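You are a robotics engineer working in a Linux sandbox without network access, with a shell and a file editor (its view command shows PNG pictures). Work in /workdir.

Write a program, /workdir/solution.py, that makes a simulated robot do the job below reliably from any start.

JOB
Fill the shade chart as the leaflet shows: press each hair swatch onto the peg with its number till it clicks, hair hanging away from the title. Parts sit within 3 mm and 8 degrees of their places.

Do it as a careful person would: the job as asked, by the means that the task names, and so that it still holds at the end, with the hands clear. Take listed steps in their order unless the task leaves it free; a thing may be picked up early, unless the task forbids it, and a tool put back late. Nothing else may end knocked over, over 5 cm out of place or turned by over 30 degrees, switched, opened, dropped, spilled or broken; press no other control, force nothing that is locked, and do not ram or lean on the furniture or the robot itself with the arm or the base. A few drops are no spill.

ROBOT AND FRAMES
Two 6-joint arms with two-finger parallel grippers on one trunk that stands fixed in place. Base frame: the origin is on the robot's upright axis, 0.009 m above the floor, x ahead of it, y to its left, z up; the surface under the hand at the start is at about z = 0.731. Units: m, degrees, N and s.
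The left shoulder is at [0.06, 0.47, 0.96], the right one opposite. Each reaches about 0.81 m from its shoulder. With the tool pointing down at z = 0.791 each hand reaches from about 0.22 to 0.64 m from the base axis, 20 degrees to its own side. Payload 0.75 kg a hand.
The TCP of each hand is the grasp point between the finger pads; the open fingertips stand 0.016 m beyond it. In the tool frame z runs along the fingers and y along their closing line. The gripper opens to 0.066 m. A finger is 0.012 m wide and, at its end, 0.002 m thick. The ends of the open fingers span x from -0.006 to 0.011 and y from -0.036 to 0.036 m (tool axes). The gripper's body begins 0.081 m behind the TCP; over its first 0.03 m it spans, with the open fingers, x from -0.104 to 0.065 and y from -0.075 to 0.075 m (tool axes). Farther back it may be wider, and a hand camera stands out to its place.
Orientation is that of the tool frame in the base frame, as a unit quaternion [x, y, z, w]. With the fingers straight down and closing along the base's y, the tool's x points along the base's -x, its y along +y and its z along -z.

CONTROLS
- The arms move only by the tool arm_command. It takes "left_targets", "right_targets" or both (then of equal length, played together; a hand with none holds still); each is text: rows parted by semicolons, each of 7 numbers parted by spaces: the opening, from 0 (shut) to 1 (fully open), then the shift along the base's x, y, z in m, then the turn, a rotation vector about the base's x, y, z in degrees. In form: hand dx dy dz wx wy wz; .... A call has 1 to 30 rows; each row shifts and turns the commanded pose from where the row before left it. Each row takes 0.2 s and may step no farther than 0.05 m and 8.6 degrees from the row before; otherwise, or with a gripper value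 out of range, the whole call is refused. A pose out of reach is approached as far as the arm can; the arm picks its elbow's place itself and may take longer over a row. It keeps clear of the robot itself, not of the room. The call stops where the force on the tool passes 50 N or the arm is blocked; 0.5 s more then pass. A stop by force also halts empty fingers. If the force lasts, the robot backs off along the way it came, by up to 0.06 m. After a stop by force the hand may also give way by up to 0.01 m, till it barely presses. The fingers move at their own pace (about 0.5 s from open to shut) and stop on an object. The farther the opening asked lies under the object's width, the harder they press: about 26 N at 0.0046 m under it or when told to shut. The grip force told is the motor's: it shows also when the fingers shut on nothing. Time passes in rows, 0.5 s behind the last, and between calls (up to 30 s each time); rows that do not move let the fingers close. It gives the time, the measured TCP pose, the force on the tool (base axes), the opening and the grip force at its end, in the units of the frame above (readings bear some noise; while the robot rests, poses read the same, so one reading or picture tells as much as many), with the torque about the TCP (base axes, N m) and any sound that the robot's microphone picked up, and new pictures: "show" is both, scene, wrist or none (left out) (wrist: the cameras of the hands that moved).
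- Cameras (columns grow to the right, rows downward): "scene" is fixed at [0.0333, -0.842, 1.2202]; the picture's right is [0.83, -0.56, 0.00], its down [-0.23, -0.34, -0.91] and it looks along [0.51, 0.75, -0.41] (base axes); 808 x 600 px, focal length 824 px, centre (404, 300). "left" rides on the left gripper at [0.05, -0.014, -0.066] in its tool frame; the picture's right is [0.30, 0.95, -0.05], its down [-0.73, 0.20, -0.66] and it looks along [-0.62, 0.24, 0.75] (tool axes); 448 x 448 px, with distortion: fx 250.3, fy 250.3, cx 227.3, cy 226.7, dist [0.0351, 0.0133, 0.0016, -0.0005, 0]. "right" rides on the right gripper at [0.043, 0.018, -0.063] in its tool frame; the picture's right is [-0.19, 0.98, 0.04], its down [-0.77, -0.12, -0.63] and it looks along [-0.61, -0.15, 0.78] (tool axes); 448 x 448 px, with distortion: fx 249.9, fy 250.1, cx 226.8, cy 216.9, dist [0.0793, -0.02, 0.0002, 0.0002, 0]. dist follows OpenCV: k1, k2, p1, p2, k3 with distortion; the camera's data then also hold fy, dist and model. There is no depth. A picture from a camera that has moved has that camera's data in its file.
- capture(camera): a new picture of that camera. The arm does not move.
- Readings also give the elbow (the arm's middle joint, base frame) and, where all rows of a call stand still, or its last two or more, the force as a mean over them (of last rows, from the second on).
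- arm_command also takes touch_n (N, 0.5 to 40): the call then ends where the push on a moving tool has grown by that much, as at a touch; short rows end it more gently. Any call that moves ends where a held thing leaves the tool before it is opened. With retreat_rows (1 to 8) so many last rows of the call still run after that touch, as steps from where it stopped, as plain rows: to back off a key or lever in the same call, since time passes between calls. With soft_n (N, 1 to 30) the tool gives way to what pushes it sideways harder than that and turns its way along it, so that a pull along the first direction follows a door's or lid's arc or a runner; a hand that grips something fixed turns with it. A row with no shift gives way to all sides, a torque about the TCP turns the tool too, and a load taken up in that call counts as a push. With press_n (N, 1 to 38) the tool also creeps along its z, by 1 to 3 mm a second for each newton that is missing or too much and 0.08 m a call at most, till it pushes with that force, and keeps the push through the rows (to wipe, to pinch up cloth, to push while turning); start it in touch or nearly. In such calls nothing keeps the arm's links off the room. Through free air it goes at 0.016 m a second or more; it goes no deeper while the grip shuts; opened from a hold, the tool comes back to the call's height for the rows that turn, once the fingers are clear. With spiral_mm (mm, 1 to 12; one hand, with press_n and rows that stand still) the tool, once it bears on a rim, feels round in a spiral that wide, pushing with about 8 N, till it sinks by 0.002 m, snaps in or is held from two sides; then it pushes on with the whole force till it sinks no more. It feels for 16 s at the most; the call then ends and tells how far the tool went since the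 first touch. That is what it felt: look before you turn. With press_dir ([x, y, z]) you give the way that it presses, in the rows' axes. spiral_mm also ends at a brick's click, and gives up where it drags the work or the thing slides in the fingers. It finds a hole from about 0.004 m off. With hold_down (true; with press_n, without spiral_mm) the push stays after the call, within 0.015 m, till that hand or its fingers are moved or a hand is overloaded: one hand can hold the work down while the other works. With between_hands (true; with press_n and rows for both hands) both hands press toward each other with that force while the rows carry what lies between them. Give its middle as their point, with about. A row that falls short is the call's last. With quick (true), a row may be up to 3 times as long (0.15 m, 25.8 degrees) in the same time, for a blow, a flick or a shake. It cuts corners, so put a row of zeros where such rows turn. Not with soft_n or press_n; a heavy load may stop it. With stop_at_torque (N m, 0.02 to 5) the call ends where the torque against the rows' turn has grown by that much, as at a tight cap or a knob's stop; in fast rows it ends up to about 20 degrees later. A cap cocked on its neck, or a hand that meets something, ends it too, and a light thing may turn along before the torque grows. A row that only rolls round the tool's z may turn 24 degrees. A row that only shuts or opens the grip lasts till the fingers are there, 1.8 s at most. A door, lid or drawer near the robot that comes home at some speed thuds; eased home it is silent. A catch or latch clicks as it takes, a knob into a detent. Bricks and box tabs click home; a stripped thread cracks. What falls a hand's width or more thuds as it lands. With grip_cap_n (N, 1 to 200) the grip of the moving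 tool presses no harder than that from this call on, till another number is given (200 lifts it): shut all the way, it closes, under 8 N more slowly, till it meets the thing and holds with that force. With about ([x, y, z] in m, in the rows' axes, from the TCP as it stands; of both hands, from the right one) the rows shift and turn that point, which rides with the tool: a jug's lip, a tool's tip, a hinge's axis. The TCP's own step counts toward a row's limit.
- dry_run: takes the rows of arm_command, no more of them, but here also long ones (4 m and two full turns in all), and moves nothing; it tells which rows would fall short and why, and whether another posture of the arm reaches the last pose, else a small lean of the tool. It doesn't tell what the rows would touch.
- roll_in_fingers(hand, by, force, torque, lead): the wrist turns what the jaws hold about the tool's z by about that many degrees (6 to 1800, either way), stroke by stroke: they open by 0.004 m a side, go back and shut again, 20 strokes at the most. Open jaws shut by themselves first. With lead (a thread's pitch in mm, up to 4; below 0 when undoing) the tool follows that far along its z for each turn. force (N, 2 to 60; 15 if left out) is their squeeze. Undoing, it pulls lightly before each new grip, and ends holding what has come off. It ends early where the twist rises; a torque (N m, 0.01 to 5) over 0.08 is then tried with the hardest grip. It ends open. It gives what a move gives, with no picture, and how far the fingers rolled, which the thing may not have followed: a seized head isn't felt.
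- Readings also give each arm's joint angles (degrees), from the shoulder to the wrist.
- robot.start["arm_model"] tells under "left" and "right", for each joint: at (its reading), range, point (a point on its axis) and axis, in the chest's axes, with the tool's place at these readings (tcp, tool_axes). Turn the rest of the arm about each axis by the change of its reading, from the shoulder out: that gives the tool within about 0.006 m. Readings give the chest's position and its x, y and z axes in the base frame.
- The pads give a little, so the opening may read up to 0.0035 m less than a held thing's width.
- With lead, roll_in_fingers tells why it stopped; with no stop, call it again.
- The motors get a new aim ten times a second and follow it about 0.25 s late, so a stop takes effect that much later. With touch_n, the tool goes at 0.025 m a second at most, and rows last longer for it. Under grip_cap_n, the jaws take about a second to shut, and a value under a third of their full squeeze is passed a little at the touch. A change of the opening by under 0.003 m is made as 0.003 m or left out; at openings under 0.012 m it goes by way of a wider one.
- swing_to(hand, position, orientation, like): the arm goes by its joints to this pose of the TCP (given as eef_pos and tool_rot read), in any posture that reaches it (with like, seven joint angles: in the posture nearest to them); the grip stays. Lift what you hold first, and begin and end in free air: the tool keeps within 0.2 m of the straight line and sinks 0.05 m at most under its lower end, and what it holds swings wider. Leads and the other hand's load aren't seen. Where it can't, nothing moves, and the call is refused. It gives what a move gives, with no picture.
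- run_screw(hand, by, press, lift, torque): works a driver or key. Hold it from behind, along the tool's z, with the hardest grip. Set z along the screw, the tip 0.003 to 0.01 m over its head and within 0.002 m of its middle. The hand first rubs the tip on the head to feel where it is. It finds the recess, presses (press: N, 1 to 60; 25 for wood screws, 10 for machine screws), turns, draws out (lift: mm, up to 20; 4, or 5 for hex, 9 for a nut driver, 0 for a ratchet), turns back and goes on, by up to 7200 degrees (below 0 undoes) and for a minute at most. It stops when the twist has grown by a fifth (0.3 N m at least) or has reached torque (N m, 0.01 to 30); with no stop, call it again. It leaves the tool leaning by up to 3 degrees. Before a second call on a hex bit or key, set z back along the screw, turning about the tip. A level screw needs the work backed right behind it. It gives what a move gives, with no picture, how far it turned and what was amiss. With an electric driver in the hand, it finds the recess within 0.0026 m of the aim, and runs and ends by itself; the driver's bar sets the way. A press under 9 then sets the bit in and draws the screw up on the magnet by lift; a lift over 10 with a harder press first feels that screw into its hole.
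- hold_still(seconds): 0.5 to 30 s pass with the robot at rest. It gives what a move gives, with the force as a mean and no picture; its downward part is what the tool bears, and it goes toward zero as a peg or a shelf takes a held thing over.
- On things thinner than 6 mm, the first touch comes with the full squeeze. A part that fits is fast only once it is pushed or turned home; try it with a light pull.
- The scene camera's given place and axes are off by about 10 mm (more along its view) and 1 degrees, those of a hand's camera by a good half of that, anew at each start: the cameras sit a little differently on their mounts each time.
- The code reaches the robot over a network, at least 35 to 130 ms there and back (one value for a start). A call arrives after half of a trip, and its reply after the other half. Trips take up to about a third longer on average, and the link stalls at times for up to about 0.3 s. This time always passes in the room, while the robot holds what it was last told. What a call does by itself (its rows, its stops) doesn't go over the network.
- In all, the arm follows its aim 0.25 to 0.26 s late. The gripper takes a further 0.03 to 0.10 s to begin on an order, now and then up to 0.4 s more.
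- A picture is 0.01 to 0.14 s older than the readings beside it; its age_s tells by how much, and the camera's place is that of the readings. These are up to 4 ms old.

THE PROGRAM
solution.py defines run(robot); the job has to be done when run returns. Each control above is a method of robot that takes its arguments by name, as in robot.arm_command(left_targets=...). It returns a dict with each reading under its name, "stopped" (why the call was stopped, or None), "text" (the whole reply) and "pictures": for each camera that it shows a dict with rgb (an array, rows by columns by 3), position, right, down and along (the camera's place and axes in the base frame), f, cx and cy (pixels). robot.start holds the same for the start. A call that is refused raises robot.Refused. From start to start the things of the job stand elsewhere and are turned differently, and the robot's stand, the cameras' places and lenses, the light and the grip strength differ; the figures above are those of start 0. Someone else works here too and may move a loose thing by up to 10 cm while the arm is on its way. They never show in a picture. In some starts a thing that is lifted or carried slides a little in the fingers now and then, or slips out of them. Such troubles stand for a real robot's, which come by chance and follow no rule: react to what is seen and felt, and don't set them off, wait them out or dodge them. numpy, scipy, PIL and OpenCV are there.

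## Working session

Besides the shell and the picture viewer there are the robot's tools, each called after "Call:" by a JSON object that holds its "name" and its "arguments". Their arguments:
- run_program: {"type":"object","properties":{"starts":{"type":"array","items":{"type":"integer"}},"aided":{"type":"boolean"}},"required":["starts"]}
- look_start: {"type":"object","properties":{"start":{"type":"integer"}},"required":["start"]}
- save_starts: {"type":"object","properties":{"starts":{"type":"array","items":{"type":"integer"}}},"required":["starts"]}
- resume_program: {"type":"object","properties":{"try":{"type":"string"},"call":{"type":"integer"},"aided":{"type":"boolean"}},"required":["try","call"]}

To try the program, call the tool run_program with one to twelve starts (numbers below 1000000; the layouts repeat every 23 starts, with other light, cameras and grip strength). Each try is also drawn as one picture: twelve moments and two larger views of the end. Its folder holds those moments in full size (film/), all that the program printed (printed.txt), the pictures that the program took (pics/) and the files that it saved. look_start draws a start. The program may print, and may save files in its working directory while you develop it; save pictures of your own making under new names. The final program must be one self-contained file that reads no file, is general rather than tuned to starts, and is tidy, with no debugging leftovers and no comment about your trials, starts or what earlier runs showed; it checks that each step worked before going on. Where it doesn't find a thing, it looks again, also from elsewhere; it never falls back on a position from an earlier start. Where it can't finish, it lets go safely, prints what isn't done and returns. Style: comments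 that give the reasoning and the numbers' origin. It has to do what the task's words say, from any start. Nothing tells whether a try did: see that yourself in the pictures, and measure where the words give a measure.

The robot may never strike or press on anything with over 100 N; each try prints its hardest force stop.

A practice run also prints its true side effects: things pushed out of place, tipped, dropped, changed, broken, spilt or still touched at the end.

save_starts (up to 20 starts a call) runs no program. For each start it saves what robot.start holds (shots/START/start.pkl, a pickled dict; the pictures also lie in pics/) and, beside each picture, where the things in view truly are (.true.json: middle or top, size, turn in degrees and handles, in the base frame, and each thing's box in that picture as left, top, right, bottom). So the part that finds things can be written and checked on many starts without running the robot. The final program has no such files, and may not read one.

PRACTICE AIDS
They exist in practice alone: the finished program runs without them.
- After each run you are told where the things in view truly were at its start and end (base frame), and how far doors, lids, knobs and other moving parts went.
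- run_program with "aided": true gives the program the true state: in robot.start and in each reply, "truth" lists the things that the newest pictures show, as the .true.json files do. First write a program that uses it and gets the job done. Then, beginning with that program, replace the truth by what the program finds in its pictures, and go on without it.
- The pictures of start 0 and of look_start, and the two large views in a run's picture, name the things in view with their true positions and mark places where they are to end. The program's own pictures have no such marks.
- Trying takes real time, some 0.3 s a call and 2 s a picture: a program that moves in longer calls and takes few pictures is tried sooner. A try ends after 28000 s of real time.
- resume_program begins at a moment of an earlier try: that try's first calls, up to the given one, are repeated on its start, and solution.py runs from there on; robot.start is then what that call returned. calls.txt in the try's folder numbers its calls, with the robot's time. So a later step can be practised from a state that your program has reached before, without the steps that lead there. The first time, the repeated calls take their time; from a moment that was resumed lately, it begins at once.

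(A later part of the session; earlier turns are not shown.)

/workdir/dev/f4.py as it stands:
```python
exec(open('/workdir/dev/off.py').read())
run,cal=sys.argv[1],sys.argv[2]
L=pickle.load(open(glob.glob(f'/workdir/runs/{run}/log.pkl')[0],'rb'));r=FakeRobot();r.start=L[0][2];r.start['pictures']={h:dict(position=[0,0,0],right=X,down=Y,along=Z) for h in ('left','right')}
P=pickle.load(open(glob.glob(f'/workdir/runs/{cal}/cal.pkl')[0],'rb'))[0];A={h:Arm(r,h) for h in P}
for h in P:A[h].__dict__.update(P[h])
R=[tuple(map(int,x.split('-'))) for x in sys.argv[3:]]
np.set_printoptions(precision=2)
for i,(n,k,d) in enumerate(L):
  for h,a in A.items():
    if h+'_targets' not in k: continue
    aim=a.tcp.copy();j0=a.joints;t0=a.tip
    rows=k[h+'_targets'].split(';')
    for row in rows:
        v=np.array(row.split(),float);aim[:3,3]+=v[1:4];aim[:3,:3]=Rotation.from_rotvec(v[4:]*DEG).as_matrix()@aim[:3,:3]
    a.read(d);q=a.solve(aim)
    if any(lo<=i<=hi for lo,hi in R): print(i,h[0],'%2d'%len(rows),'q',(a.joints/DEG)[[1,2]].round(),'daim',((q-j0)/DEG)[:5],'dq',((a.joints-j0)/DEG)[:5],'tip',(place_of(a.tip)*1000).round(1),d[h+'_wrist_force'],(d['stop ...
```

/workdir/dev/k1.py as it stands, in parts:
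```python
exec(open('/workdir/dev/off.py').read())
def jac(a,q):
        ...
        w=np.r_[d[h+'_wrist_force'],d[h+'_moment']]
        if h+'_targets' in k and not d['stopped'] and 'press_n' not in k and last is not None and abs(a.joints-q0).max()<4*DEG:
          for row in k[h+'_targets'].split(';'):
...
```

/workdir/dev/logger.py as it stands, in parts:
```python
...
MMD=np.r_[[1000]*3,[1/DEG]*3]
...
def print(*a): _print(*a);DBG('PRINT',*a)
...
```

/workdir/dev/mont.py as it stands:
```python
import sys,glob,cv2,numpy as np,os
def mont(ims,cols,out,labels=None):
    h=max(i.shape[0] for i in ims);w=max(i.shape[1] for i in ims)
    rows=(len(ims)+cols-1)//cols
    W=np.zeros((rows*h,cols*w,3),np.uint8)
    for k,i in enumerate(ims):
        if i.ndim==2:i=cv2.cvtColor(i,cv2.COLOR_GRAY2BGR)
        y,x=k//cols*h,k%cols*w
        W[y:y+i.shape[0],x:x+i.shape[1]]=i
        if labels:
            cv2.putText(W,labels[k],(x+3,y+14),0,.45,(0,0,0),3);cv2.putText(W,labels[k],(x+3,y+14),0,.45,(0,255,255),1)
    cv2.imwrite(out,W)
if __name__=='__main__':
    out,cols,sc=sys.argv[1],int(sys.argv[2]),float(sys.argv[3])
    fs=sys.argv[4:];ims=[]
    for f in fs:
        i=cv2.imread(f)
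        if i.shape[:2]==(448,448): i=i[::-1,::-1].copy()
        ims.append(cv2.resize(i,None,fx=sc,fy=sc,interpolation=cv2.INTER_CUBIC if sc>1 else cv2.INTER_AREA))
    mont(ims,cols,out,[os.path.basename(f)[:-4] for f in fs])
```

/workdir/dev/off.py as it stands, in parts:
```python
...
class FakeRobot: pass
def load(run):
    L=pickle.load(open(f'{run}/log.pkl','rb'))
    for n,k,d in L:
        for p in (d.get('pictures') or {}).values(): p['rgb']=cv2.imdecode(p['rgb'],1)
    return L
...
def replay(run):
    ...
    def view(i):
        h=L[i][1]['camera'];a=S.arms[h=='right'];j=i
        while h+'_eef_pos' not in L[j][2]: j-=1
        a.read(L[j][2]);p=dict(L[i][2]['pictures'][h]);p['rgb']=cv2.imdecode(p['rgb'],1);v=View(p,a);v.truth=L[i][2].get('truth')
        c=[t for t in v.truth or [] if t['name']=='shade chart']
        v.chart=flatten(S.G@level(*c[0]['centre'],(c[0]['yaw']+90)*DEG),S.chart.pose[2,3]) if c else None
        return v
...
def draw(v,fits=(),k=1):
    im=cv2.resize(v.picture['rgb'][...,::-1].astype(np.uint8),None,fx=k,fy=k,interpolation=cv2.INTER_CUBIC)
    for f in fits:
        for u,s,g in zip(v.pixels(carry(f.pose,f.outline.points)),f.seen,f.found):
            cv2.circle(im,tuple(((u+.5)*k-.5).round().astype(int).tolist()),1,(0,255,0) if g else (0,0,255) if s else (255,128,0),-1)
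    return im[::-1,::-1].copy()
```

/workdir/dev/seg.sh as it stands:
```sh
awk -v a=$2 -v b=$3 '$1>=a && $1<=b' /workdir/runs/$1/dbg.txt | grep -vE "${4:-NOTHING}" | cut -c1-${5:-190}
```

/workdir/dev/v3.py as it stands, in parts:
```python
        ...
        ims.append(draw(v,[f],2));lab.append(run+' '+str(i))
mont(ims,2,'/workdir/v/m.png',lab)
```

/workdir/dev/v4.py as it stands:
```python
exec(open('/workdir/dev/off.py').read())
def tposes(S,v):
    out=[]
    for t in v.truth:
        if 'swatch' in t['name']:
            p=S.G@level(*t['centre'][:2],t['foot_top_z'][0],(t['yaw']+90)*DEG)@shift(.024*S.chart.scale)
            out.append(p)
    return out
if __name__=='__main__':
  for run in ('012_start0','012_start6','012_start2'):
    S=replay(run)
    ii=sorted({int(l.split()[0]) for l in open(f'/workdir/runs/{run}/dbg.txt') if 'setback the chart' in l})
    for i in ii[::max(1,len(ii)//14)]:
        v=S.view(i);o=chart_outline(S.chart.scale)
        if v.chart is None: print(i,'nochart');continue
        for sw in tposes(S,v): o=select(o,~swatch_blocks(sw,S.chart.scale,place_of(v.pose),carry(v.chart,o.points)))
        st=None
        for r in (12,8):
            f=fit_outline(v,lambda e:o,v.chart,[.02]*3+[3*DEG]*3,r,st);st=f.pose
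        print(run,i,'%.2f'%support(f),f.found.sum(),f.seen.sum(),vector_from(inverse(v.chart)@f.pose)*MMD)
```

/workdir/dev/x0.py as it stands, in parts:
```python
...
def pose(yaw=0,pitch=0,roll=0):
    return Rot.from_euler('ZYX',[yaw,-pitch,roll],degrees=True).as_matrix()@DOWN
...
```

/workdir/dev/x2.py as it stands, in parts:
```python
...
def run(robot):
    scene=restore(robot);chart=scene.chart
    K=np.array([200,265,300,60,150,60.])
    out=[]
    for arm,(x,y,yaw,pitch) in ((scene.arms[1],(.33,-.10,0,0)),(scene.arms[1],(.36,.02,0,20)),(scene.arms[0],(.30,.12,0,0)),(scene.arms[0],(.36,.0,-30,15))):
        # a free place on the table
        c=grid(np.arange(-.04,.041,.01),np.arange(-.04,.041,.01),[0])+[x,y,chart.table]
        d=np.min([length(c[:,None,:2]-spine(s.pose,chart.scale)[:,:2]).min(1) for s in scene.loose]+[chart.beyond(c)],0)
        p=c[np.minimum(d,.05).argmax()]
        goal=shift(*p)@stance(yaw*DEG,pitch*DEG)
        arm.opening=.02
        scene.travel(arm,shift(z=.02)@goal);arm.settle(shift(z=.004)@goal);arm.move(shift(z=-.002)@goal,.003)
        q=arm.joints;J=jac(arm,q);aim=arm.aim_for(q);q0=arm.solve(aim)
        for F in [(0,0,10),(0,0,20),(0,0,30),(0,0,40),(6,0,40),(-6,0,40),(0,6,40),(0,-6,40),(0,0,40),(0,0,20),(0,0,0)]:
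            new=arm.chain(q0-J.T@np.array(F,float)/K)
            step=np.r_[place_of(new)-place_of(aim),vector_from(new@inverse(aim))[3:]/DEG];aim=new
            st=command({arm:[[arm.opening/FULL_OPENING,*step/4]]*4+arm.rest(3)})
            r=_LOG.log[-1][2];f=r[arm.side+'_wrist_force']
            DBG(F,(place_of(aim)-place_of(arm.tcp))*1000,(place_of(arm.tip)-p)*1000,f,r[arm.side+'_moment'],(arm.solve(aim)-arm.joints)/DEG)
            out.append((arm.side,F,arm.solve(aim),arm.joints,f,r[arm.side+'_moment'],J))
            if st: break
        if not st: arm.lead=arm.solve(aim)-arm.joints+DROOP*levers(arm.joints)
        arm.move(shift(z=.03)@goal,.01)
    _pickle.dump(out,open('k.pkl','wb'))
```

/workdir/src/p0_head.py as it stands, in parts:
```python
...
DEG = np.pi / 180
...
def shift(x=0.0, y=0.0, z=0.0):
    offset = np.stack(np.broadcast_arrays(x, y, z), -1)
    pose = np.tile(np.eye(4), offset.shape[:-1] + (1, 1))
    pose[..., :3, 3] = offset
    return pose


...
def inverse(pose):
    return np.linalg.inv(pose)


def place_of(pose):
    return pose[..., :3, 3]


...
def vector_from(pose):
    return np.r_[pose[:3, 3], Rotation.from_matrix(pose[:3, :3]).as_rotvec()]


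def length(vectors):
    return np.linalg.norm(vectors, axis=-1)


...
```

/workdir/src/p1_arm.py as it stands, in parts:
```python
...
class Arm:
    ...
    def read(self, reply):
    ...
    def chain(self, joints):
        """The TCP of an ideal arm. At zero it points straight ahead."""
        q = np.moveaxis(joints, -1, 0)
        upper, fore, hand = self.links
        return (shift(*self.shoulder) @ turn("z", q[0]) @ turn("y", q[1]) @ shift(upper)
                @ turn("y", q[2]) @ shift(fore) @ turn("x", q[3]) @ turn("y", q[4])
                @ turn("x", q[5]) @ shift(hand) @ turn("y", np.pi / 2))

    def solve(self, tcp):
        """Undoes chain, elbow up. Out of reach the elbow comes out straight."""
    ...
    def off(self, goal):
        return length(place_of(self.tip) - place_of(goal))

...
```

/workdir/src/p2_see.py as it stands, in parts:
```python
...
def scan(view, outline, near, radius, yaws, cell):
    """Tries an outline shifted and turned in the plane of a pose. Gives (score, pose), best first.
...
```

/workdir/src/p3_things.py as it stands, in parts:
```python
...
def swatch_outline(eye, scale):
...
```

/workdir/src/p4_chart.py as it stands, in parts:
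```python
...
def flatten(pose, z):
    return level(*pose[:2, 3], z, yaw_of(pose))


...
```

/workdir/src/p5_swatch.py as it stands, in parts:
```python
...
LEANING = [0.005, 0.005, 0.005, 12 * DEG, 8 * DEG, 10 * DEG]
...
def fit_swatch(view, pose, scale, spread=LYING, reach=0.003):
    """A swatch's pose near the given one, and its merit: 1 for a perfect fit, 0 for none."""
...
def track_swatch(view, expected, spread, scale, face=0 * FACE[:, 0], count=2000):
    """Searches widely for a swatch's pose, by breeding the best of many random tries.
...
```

```bash
cd /workdir && cat runs/012_start*/dbg.txt | grep SETBACK | cut -d' ' -f5- | sort | uniq -c | sort -rn; for s in 0 2 4 6; do echo $s; grep -B4 "SETBACK.*fingers d" runs/012_start$s/dbg.txt | grep -E "settle|SETB" | head -24; done; grep -c "PLAN" runs/012_start*/dbg.txt
```

```text
    126 the chart is not where it was
     26 the swatch sits on its peg, but no click was heard
     22 the swatch is not where it was
      6 the fingers do not hold the peg
      5 the fingers do not get down beside the swatch
      5 the fingers did not close on the swatch
      2 the swatch does not sit on its peg
      2 its swatch is nowhere to be seen
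0
1122 1804s    settle 3 [-1.5 -1.2 -0.6]
1127 1809s    settle 5 [-0.4 -0.2 -5. ]
1130 1813s SETBACK 5 the fingers do not get down beside the swatch
1870 2941s    settle 1 [-1.2  1.1  1.3]
1871 2943s    settle 1 [1.3 0.  0.4]
1872 2944s SETBACK slide the fingers do not hold the peg
1894 2972s    settle 1 [ 0.5 -1.2  0. ]
1895 2973s    settle 1 [ 0.9 -0.5  0.1]
1896 2975s SETBACK slide the fingers do not hold the peg
1916 3002s    settle 1 [0.6 0.9 0.9]
1917 3003s    settle 1 [ 1.1  0.9 -0.3]
1918 3004s SETBACK slide the fingers do not hold the peg
1938 3031s    settle 1 [-1.   0.3 -0.8]
1939 3032s    settle 1 [ 0.3 -0.4 -0.2]
1940 3033s SETBACK slide the fingers do not hold the peg
1962 3062s    settle 1 [-1.9 -0.7  1.3]
1963 3063s    settle 1 [ 0.7 -0.3 -0.3]
1964 3064s SETBACK slide the fingers do not hold the peg
1984 3092s    settle 1 [-0.4 -0.4  1.3]
1986 3094s    settle 2 [-0.5 -0.1 -0.4]
1987 3095s SETBACK slide the fingers do not hold the peg
2
213 424s    settle 1 [ 0.5  2.1 -1.1]
217 429s    settle 4 [ 0.5 -0.7  4.8]
220 434s SETBACK 1 the fingers do not get down beside the swatch
4
6
475 831s    settle 3 [-0.6  1.  -1. ]
477 834s    settle 2 [ 1.1 -0.2  0.5]
481 840s SETBACK 5 the fingers did not close on the swatch
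781 1700s    settle 1 [-1.1 -0.3  0.1]
782 1702s    settle 1 [0.4 0.3 1.2]
786 1708s SETBACK 9 the fingers did not close on the swatch
790 1715s    settle 2 [ 2.4 -1.4  0.2]
793 1718s    settle 3 [ 0.  -0.5 -1.3]
797 1724s SETBACK 9 the fingers did not close on the swatch
800 1730s    settle 1 [-1.6 -0.3  0.6]
801 1732s    settle 1 [-0.4  0.7 -0.6]
805 1738s SETBACK 9 the fingers did not close on the swatch
815 1778s    settle 4 [-1.   2.3 -4. ]
817 1780s    settle 2 [-0.2 -0.5 -0.5]
821 1786s SETBACK 9 the fingers did not close on the swatch
880 1965s    settle 2 [-1.5 -1.1 -1.9]
885 1970s    settle 5 [ 0.  -0.1  5.3]
888 1974s SETBACK 10 the fingers do not get down beside the swatch
906 2008s    settle 3 [-0.2 -0.4 -1.7]
910 2013s    settle 4 [ 0.1 -0.   4.4]
913 2017s SETBACK 11 the fingers do not get down beside the swatch
945 2086s    settle 2 [-0.9 -0.2 -2. ]
948 2089s    settle 3 [4.4 3.  7.2]
951 2094s SETBACK 11 the fingers do not get down beside the swatch
runs/012_start0/dbg.txt:105
runs/012_start2/dbg.txt:43
runs/012_start4/dbg.txt:18
runs/012_start6/dbg.txt:81
```

```bash
cd /workdir && python3 dev/f4.py 012_start6 012_start6 903-911 943-949; grep -n "slid" runs/012_start0/dbg.txt | sed -n '9,30p' | cut -c1-150
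```

```text
904 r  6 q [-17.  34.] daim [-1.08  5.81 -5.9   1.19 -1.15] dq [-0.68  5.72 -5.61  1.1  -1.56] tip [ 664.2 -291.   760.2] [-15.3, -5.9, 2.8] 
905 r  2 q [-17.  35.] daim [-0.41  0.14  1.16 -0.39  0.73] dq [-0.6   0.24  0.48  0.16  0.79] tip [ 660.2 -299.5  754.2] [-3.5, -1.9, 1.6] 
906 r  2 q [-17.  35.] daim [ 0.4  -1.99 -0.35 -0.33 -0.95] dq [ 0.16 -0.17  0.21 -0.33 -0.85] tip [ 662.5 -297.4  755.6] [15.2, 5.1, -5.3] 
907 r  4 q [-14.  31.] daim [-0.67  5.58 -4.93  0.28  0.55] dq [-0.19  3.2  -3.84 -0.22  0.06] tip [ 670.5 -297.3  743. ] [-15.8, -6.1, 3.6] 
908 r  2 q [-14.  32.] daim [-0.28  0.29  1.12  0.43 -0.11] dq [-0.42  0.23  0.63  0.71 -0.15] tip [ 667.4 -301.   736.3] [-6.9, -2.7, 2.6] 
909 r  2 q [-14.  30.] daim [ 0.32 -0.62 -1.03 -0.67  0.17] dq [-0.01 -0.05 -1.21 -0.45  0.48] tip [ 672.5 -301.   743.9] [-0.3, -0.4, 1.0] 
910 r  2 q [-14.  30.] daim [-0.01  0.18 -0.07  1.07  1.09] dq [ 0.03  0.04 -0.13  0.71  0.95] tip [ 668.8 -300.2  742.9] [-5.8, -2.9, 1.3] 
911 r  2 q [-14.  30.] daim [0. 0. 0. 0. 0.] dq [0. 0. 0. 0. 0.] tip [ 668.8 -300.2  742.9] [-7.3, -2.8, 2.0] 
944 r  5 q [-18.  34.] daim [-1.16  4.43 -4.03  0.14 -1.76] dq [-0.8   3.84 -3.5  -0.02 -1.43] tip [ 663.6 -291.7  766. ] [-14.2, -5.6, 2.7] 
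945 r  3 q [-18.  36.] daim [-0.16  0.66  1.23  0.08 -0.35] dq [-0.25  0.17  1.65  0.21 -1.45] tip [ 660.2 -294.4  755.3] [0.4, 1.2, 3.2] 
946 r  4 q [-14.  31.] daim [-0.43  3.77 -5.22 -0.21  1.04] dq [-0.6   3.69 -4.61  0.11  0.75] tip [ 669.  -298.2  741.1] [-16.4, -7.0, 3.9] 
947 r  2 q [-14.  32.] daim [ 0.37  0.15  1.13 -0.31 -0.43] dq [ 0.09  0.26  0.59 -0.56 -0.14] tip [ 666.2 -300.   735.4] [-11.7, -4.9, 5.4] 
948 r  2 q [-14.  30.] daim [ 0.09 -2.02 -0.9   0.62 -0.1 ] dq [ 0.15  0.01 -1.98  0.67  0.82] tip [ 671.6 -294.4  745.6] [-3.4, -1.4, -3.6] 
949 r  2 q [-14.  30.] daim [0. 0. 0. 0. 0.] dq [0. 0. 0. 0. 0.] tip [ 671.6 -294.4  745.6] [-3.3, -3.1, -3.4] 
1086:1872 2944s SETBACK slide the fingers do not hold the peg
1098:1896 2975s SETBACK slide the fingers do not hold the peg
1110:1918 3004s SETBACK slide the fingers do not hold the peg
1122:1940 3033s SETBACK slide the fingers do not hold the peg
1134:1964 3064s SETBACK slide the fingers do not hold the peg
1146:1987 3095s SETBACK slide the fingers do not hold the peg
1150:1995 3108s PRINT Stopped: the chart does not slide.
```

```bash
cd /workdir && cat > dev/k2.py <<'E'
exec(open('/workdir/dev/off.py').read())
def jw(a,q):
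    f=lambda q:place_of(a.chain(q)@shift(z=-a.links[2]))
    return ((f(q+1e-6*np.eye(6))-f(q))/1e-6).T[:,:3]
S=replay('012_start4')
o=pickle.load(open('runs/013_start4/k.pkl','rb'))
for a,b in zip(o,o[1:]):
    if b[1][2]>a[1][2] and b[4][2]>20:
        dF=np.subtract(b[4],a[4]);J=jw(S.arms[b[0]=='right'],b[3]);de=((b[2]-b[3])-(a[2]-a[3]))[:3]
        print(b[0][0],b[1],'dF',dF,'K',(-J.T@dF/de).round())
for run in sys.argv[1:]:
  S=replay(run);L=S.log
  for a in S.arms:
    h=a.side;last=None;D=[]
    for i,(n,k,d) in enumerate(L):
        if h+'_eef_pos' not in d: continue
        aim=a.tcp.copy();q0=a.joints
        a.read(d)
        tau=-jw(a,a.joints).T@np.r_[d[h+'_wrist_force']]
        if h+'_targets' in k and not d['stopped'] and 'press_n' not in k and last is not None and abs(a.joints-q0).max()<4*DEG:
          for row in k[h+'_targets'].split(';'):
            v=np.array(row.split(),float);aim[:3,3]+=v[1:4];aim[:3,:3]=Rotation.from_rotvec(v[4:]*DEG).as_matrix()@aim[:3,:3]
          D.append(np.r_[(a.solve(aim)-a.joints)[:3],tau-last])
        last=tau
    D=np.array(D)
    print(run,h,len(D))
    for j in range(3):
        A=np.c_[D[:,j]];c=np.linalg.lstsq(A,D[:,3+j],rcond=None)[0]
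        print('  ',j,c,'res %.3f'%(D[:,3+j]-A@c).std(),'mad %.3f'%np.median(abs(D[:,3+j]-A@c)),'sd tau %.3f'%D[:,3+j].std(),'sd dq %.3f'%(D[:,j].std()/DEG),'inv',1/np.linalg.lstsq(D[:,3+j:4+j],D[:,j],rcond=None)[0])
E
python3 dev/k2.py 012_start2 012_start6
```

```text
r (0, 0, 20) dF [1.7 1.9 7.5] K [1497.  206.  295.]
r (0, 0, 30) dF [ 1.3  2.4 11.5] K [-177.  303.  561.]
r (0, 0, 20) dF [ 0.  -2.7 12.5] K [2445.  312.  272.]
r (0, 0, 30) dF [-4.3 -4.1 10.9] K [-945.  259.  196.]
l (0, 0, 20) dF [-0.4  0.2  8.5] K [953. 232. 231.]
l (0, 0, 30) dF [ 0.5 -1.6 10. ] K [1017.  266.  388.]
l (0, 0, 40) dF [-0.7  1.5  8.2] K [-46. 217. 209.]
l (0, 0, 20) dF [  6.4 -14.7   6.7] K [-542.  172.  510.]
l (0, 0, 30) dF [-2.6  6.3  9.8] K [-13523.    238.    147.]
l (0, 0, 40) dF [ 3.3 -6.9  9.6] K [ 75. 244. 383.]
012_start2 left 290
   0 [26.62] res 0.415 mad 0.265 sd tau 0.419 sd dq 0.126 inv [1365.86]
   1 [141.13] res 0.921 mad 0.498 sd tau 2.256 sd dq 0.839 inv [169.14]
   2 [79.22] res 1.177 mad 0.712 sd tau 1.347 sd dq 0.474 inv [335.25]
012_start2 right 158
   0 [55.65] res 0.417 mad 0.273 sd tau 0.431 sd dq 0.113 inv [853.88]
   1 [131.7] res 0.869 mad 0.450 sd tau 2.299 sd dq 0.929 inv [154.07]
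   2 [26.3] res 1.183 mad 0.706 sd tau 1.209 sd dq 0.549 inv [603.86]
012_start6 left 234
   0 [54.26] res 0.391 mad 0.267 sd tau 0.411 sd dq 0.133 inv [582.04]
   1 [151.58] res 1.342 mad 0.504 sd tau 2.563 sd dq 0.827 inv [208.11]
   2 [91.18] res 1.169 mad 0.733 sd tau 1.361 sd dq 0.436 inv [350.05]
012_start6 right 431
   0 [45.46] res 0.460 mad 0.250 sd tau 0.473 sd dq 0.140 inv [826.19]
   1 [143.03] res 1.032 mad 0.441 sd tau 2.206 sd dq 0.793 inv [182.93]
   2 [45.65] res 1.105 mad 0.623 sd tau 1.155 sd dq 0.418 inv [548.57]
```

```bash
cd /workdir && bash dev/seg.sh 012_start0 1840 1900 | head -40; echo; bash dev/seg.sh 012_start6 468 500; echo; bash dev/seg.sh 012_start6 760 830; grep -h -B3 "SETBACK.*swatch is not where" runs/012_start*/dbg.txt | grep -E "PLAN" | cut -c1-100
```

```text
1840 2898s PLAN 8 R(0,-5) <554 -275 731 21d> <270 -400 731 90d>
1842 2901s    inspect 1.39 [0.1 0.1 0.  0.  0.  0.5]
1843 2903s    settle 1 [ 1.3 -2.4 -0.4]
1845 2905s    settle 2 [-0.2  0.7 -0.5]
1846 2906s    grip 0 22.2
1849 2911s    in_hand 0.98 [-0.1 -0.   0.1 -0.  -2.  -0. ]
1851 2914s    settle 1 [ 0.7 -0.6  0.6]
1853 2916s    grip 35.2 35.1
1857 2926s    chart [-35.8  10.9  -0.    0.1   0.1   3.7]
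1861 2931s    settle 4 [-0.3 -0.2  0.4]
1866 2935s    settle 5 [-0.6  1.  15.3]
1867 2936s    grip 0 0
1869 2939s    chart [ 0.1  0.5 -0.1  0.   0.1  0.1]
1870 2941s    settle 1 [-1.2  1.1  1.3]
1871 2943s    settle 1 [1.3 0.  0.4]
1872 2944s    grip 0 11.3
1872 2944s SETBACK slide the fingers do not hold the peg
1874 2946s    grip 13 12.9
1875 2948s    grip 24.3 24.2
1880 2956s    chart [-0.3 -1.  -0.2  0.1  0.1 -0.1]
1882 2958s    chart [ 0.2  0.3 -0.5  0.2  0.1  0.1]
1884 2961s    settle 2 [-0.3 -0.5  0.2]
1890 2966s    settle 6 [-1.  -0.7 16.5]
1891 2967s    grip 0 0
1893 2970s    chart [-0.   0.7  0.1  0.1  0.   0. ]
1894 2972s    settle 1 [ 0.5 -1.2  0. ]
1895 2973s    settle 1 [ 0.9 -0.5  0.1]
1896 2975s    grip 0 11.3
1896 2975s SETBACK slide the fingers do not hold the peg
1898 2978s    grip 13 12.9
1899 2979s    grip 24.3 24.2

469 823s    grip 66 65.9
470 823s    chart [-0.2  0.  -0.2  0.3  0.3 -0.1]
470 823s    seated 0.99 [-0.  -0.3  0.   0.1  0.1 -0.5]
470 823s PLAN 5 L(0,20) <651 246 733 -22d> None
472 827s    inspect 1.43 [ 0.5  0.7  0.   0.   0.  -0. ]
475 831s    settle 3 [-0.6  1.  -1. ]
477 834s    settle 2 [ 1.1 -0.2  0.5]
478 835s    grip 0 0
480 839s    grip 13 13
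481 840s SETBACK 5 the fingers did not close on the swatch
481 840s PLAN 5 L(0,20) <652 246 733 -22d> None
483 842s SETBACK 5 the swatch is not where it was
485 851s PLAN 5 L(0,40) <694 163 733 -23d> <550 440 733 -60d>
487 859s    inspect 1.42 [-0.2  0.7  0.   0.   0.   0.3]
488 861s    settle 1 [ 1.3 -0.4  1.3]
489 863s    settle 1 [-0.1 -0.5  1. ]
490 864s    grip 0 23.8
493 869s    in_hand 0.861 [ 1.9  0.  -0.2  0.  -0.1 -0.1]
495 872s    settle 1 [-0.1 -0.8  0. ]
497 875s    grip 36.8 36.8
498 876s PLAN 5 L(0,0) <550 439 733 -60d> None
500 880s    inspect 1.42 [-1.8 -0.8  0.   0.   0.  -0.6]

760 1618s    settle 2 [ 0.1  0.3 -0.2]
761 1618s    in_hand 0.98 [-0.   0.   0.2  0.1 -0.3 -0.1]
761 1618s    chart [ 0.   0.   0.3 -0.1  0.1 -0.1]
765 1622s    settle 4 [-0.4 -0.4 -3.5]
766 1640s    pressed [ 0.8  0.2  2.4 -2.4 -1.5 -2.6]  [': [-0.0003, 0.0016, -0.0001]']
767 1640s    in_hand 0.967 [ 0.  -0.1  0.1 -0.1 -0.2 -0. ]
767 1640s    chart [ 0.6  0.2  0.8 -0.1 -0.1 -0. ]
768 1658s    pressed [-0.4  3.8  2.2 -1.7 -0.9 -3.1]  ['ouch: [-0.0006, 0.0036, 0.0]']
769 1658s    in_hand 0.968 [ 0.  -0.1 -0.  -0.2 -0.   0. ]
769 1658s    chart [-1.1  3.2  0.3 -0.   0.1 -0.5]
771 1660s    grip 36.9 37.1
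773 1664s    grip 66 65.9
774 1664s    chart [-0.1  3.6  0.2  0.   0.  -0.6]
774 1664s    seated 0.555 [ 2.1  8.9  1.1 16.1 -2.1  5.4]
774 1664s SETBACK 9 the swatch does not sit on its peg
774 1664s PLAN 9 L(0,5) <460 77 750 6d> None
776 1668s SETBACK 9 the swatch is not where it was
778 1683s PLAN 9 L(0,5) <458 76 755 13d> None
780 1698s    inspect 1.35 [ 0.   0.1  0.7  2.  -0.8 -0.4]
781 1700s    settle 1 [-1.1 -0.3  0.1]
782 1702s    settle 1 [0.4 0.3 1.2]
783 1703s    grip 0 27.7
785 1706s    grip 40.7 40.6
786 1708s SETBACK 9 the fingers did not close on the swatch
786 1708s PLAN 9 L(0,5) <458 77 755 13d> None
788 1711s    inspect 1.35 [ 0.1  0.7 -0.1  0.   0.  -0. ]
790 1715s    settle 2 [ 2.4 -1.4  0.2]
793 1718s    settle 3 [ 0.  -0.5 -1.3]
794 1720s    grip 0 27.9
796 1722s    grip 40.9 41
797 1724s SETBACK 9 the fingers did not close on the swatch
797 1724s PLAN 9 L(0,5) <458 77 755 13d> None
799 1728s    inspect 1.34 [-0.3 -0.8 -0.1  0.   0.2 -0.5]
800 1730s    settle 1 [-1.6 -0.3  0.6]
801 1732s    settle 1 [-0.4  0.7 -0.6]
802 1733s    grip 0 27.9
804 1736s    grip 40.9 41
805 1738s SETBACK 9 the fingers did not close on the swatch
805 1738s PLAN 9 L(0,5) <458 77 755 13d> None
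807 1741s SETBACK 9 the swatch is not where it was
809 1756s PLAN 9 L(0,5) <458 78 754 13d> None
811 1772s    inspect 1.35 [ 0.  -0.3  0.6  1.6 -0.7 -0.6]
815 1778s    settle 4 [-1.   2.3 -4. ]
817 1780s    settle 2 [-0.2 -0.5 -0.5]
818 1782s    grip 0 28.1
820 1785s    grip 41.1 41.1
821 1786s SETBACK 9 the fingers did not close on the swatch
821 1786s PLAN 10 L(0,20) <566 247 733 8d> None
823 1791s    inspect 1.23 [ 0.4  1.   0.   0.   0.  -0.1]
825 1794s    settle 2 [1.2 0.1 0.2]
826 1796s    settle 1 [-0.9  0.2  0.2]
827 1797s    grip 0 24.1
830 1801s    in_hand 0.95 [ 0.2 -0.2  0.5 -0.  -0.7  1.6]
830 1801s    chart [ 0.4  0.3  0.4 -0.   0.1  0. ]
1796 2814s PLAN 2 R(0,-5) <322 -4 746 -7d> <375 -440 731 0d>
269 543s PLAN 1 L(0,5) <472 72 754 0d> None
1014 2494s PLAN 10 L(0,15) <439 -1 751 -0d> None
481 840s PLAN 5 L(0,20) <652 246 733 -22d> None
614 1149s PLAN 7 R(0,0) <394 -86 753 -8d> None
618 1158s PLAN 7 R(0,0) <395 -83 752 -1d> None
622 1172s PLAN 7 R(0,0) <395 -83 752 -2d> None
626 1187s PLAN 7 R(0,0) <395 -84 752 -4d> None
630 1203s PLAN 7 R(0,0) <395 -82 753 -1d> None
636 1229s PLAN 7 R(0,0) <394 -85 755 -6d> None
642 1260s PLAN 7 R(0,0) <394 -85 755 -6d> None
646 1280s PLAN 7 R(0,0) <395 -82 752 -1d> None
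650 1295s PLAN 7 R(0,0) <395 -83 752 -1d> None
654 1310s PLAN 7 R(0,0) <395 -83 752 -1d> None
658 1325s PLAN 7 R(0,0) <396 -83 752 -1d> None
662 1340s PLAN 7 R(0,0) <396 -83 752 -1d> None
673 1384s PLAN 7 R(0,0) <394 -84 753 -6d> <375 -240 733 30d>
678 1404s PLAN 7 R(0,0) <396 -83 751 -1d> <375 -240 733 30d>
682 1420s PLAN 7 R(0,0) <395 -83 752 -1d> <375 -240 733 30d>
686 1434s PLAN 7 R(0,0) <395 -83 752 -1d> <375 -240 733 30d>
774 1664s PLAN 9 L(0,5) <460 77 750 6d> None
805 1738s PLAN 9 L(0,5) <458 77 755 13d> None
```

```bash
cd /workdir && cat > dev/v5.py <<'E'
exec(open('/workdir/dev/v4.py').read().split("if __name__")[0])
ims=[];lab=[]
for run,i,xy in (('012_start6',616,(.394,-.084)),('012_start6',776,(.46,.077)),('012_start2',271,(.472,.072)),('012_start2',1016,(.439,0)),('012_start0',1798,(.322,0)),('012_start6',807,(.46,.077))):
    S=replay(run);i=min(S.caps,key=lambda c:abs(c-i));v=S.view(i);sc=S.chart.scale
    T=[t for t in v.truth if 'swatch' in t['name']];P=tposes(S,v);k=np.argmin([length(p[:2,3]-xy) for p in P]);p=P[k]
    print(run,i,T[k],vector_from(p)*MMD)
    g=flatten(p,S.chart.pose[2,3])
    for score,guess in scan(v,swatch_outline(5*Z,sc),g,.018,np.arange(0,360,10)*DEG,.0015)[:3]:
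        q,m=fit_swatch(v,guess,sc)
        l=track_swatch(v,guess,LEANING,sc,count=6000)[0];l,b=fit_swatch(v,l,sc,[.002]*3+[3*DEG]*3,.001)
        print('  ',round(score,2),vector_from(inverse(g)@guess)*MMD,round(m,2),round(b,2),vector_from(inverse(g)@l)*MMD)
    ims.append(draw(v,[],1.4));lab.append(run+' '+str(i))
mont(ims,3,'/workdir/v/m.png',lab)
E
python3 dev/v5.py
```

```text
012_start6 616 {'name': 'hair swatch', 'centre': [0.368, -0.077, 0.762], 'size': [0.032, 0.068, 0.018], 'yaw': -95.0, 'tilt': 22, 'foot_top_z': [0.747, 0.776]} [393.97 -80.63 747.66   0.     0.    -5.45]
   0.72 [ 1.5  1.5  0.   0.   0.  10. ] 0.54 0.65 [ 0.64 -2.03 -0.51  1.96  0.54 -0.04]
   0.47 [  3.  -16.5   0.    0.    0.   -0. ] 0.35 0.66 [ 2.11 -1.7  -1.15  3.31 -3.56  0.55]
   0.38 [ 10.5 -16.5   0.    0.    0.  -20. ] 0.2 0.69 [ 0.61 -2.14 -0.61  1.54  1.01 -0.21]
012_start6 776 {'name': 'hair swatch', 'centre': [0.431, 0.076, 0.762], 'size': [0.032, 0.068, 0.018], 'yaw': -76.0, 'tilt': 22, 'foot_top_z': [0.747, 0.776]} [457.6   79.98 747.66   0.     0.    13.55]
   0.79 [ 3.  3.  0.  0.  0. 10.] 0.63 0.96 [ -0.39  -3.26   5.85 -20.48  -1.39  -0.51]
   0.47 [ -3.  -16.5   0.    0.    0.  170. ] 0.46 0.47 [  0.39 -16.71   2.11 -20.66   3.43 166.21]
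   0.44 [ 0.  13.5  0.   0.   0.  20. ] 0.32 0.96 [ -0.43  -3.27   5.92 -20.52  -1.38  -0.51]
012_start2 271 {'name': 'hair swatch', 'centre': [0.439, 0.066, 0.763], 'size': [0.033, 0.07, 0.018], 'yaw': -90.0, 'tilt': 9, 'foot_top_z': [0.748, 0.778]} [468.65  70.33 749.58   0.     0.     0.12]
   0.74 [ 4.5  1.5  0.   0.   0.  -0. ] 0.57 0.72 [-0.76  1.17  7.83  2.34  9.85 -0.05]
   0.62 [ 3.  13.5  0.   0.   0.  10. ] 0.41 0.69 [-0.58  1.2   7.64  2.42  9.42 -0.03]
   0.4 [  6.  -16.5   0.    0.    0.   10. ] 0.4 0.72 [-0.61  1.59  7.9   3.95  8.98  0.33]
012_start2 1017 {'name': 'hair swatch', 'centre': [0.409, -0.005, 0.759], 'size': [0.033, 0.07, 0.018], 'yaw': -91.0, 'tilt': 3, 'foot_top_z': [0.748, 0.77]} [438.79  -1.17 749.58   0.     0.    -0.88]
   0.83 [ 4.5  1.5  0.   0.   0.  -0. ] 0.68 0.77 [ 2.09  0.2   3.2  -0.66 -4.8  -0.85]
   0.62 [-3.  10.5  0.   0.   0.  10. ] 0.33 0.77 [ 2.07  0.17  3.27 -0.77 -4.9  -0.87]
   0.6 [ 3.  10.5  0.   0.   0.  10. ] 0.56 0.77 [ 2.11  0.21  3.16 -0.67 -4.78 -0.87]
012_start0 1799 {'name': 'hair swatch', 'centre': [0.297, 0.033, 0.754], 'size': [0.029, 0.063, 0.016], 'yaw': -87.0, 'tilt': 0, 'foot_top_z': [0.746, 0.763]} [321.41  34.37 746.02   0.     0.     3.01]
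   0.62 [  1.5   0.    0.    0.    0.  -10. ] 0.6 0.95 [ 0.4   0.35  2.48  2.35 -1.66 -0.05]
   0.39 [ -0.  -9.   0.   0.   0. -10.] 0.4 0.93 [ 0.44  0.35  2.29  2.08 -1.68 -0.06]
   0.39 [-15.  -13.5   0.    0.    0.  160. ] 0.31 0.43 [-26.5  -23.71   2.06  35.12  10.21 171.86]
012_start6 807 {'name': 'hair swatch', 'centre': [0.431, 0.077, 0.762], 'size': [0.032, 0.068, 0.018], 'yaw': -77.0, 'tilt': 22, 'foot_top_z': [0.747, 0.776]} [457.71  80.56 747.66   0.     0.    12.55]
   0.81 [ 3.  3.  0.  0.  0. 10.] 0.6 0.98 [  0.14  -2.32   5.61 -20.33  -1.63   0.26]
   0.48 [ 0.  13.5  0.   0.   0.  20. ] 0.37 0.52 [ 0.43  8.01  1.88  0.13 -1.39 12.88]
   0.41 [  0. -15.   0.   0.   0. -20.] 0.46 0.67 [ 1.53  0.37  1.26  5.48 -9.52  1.74]
```

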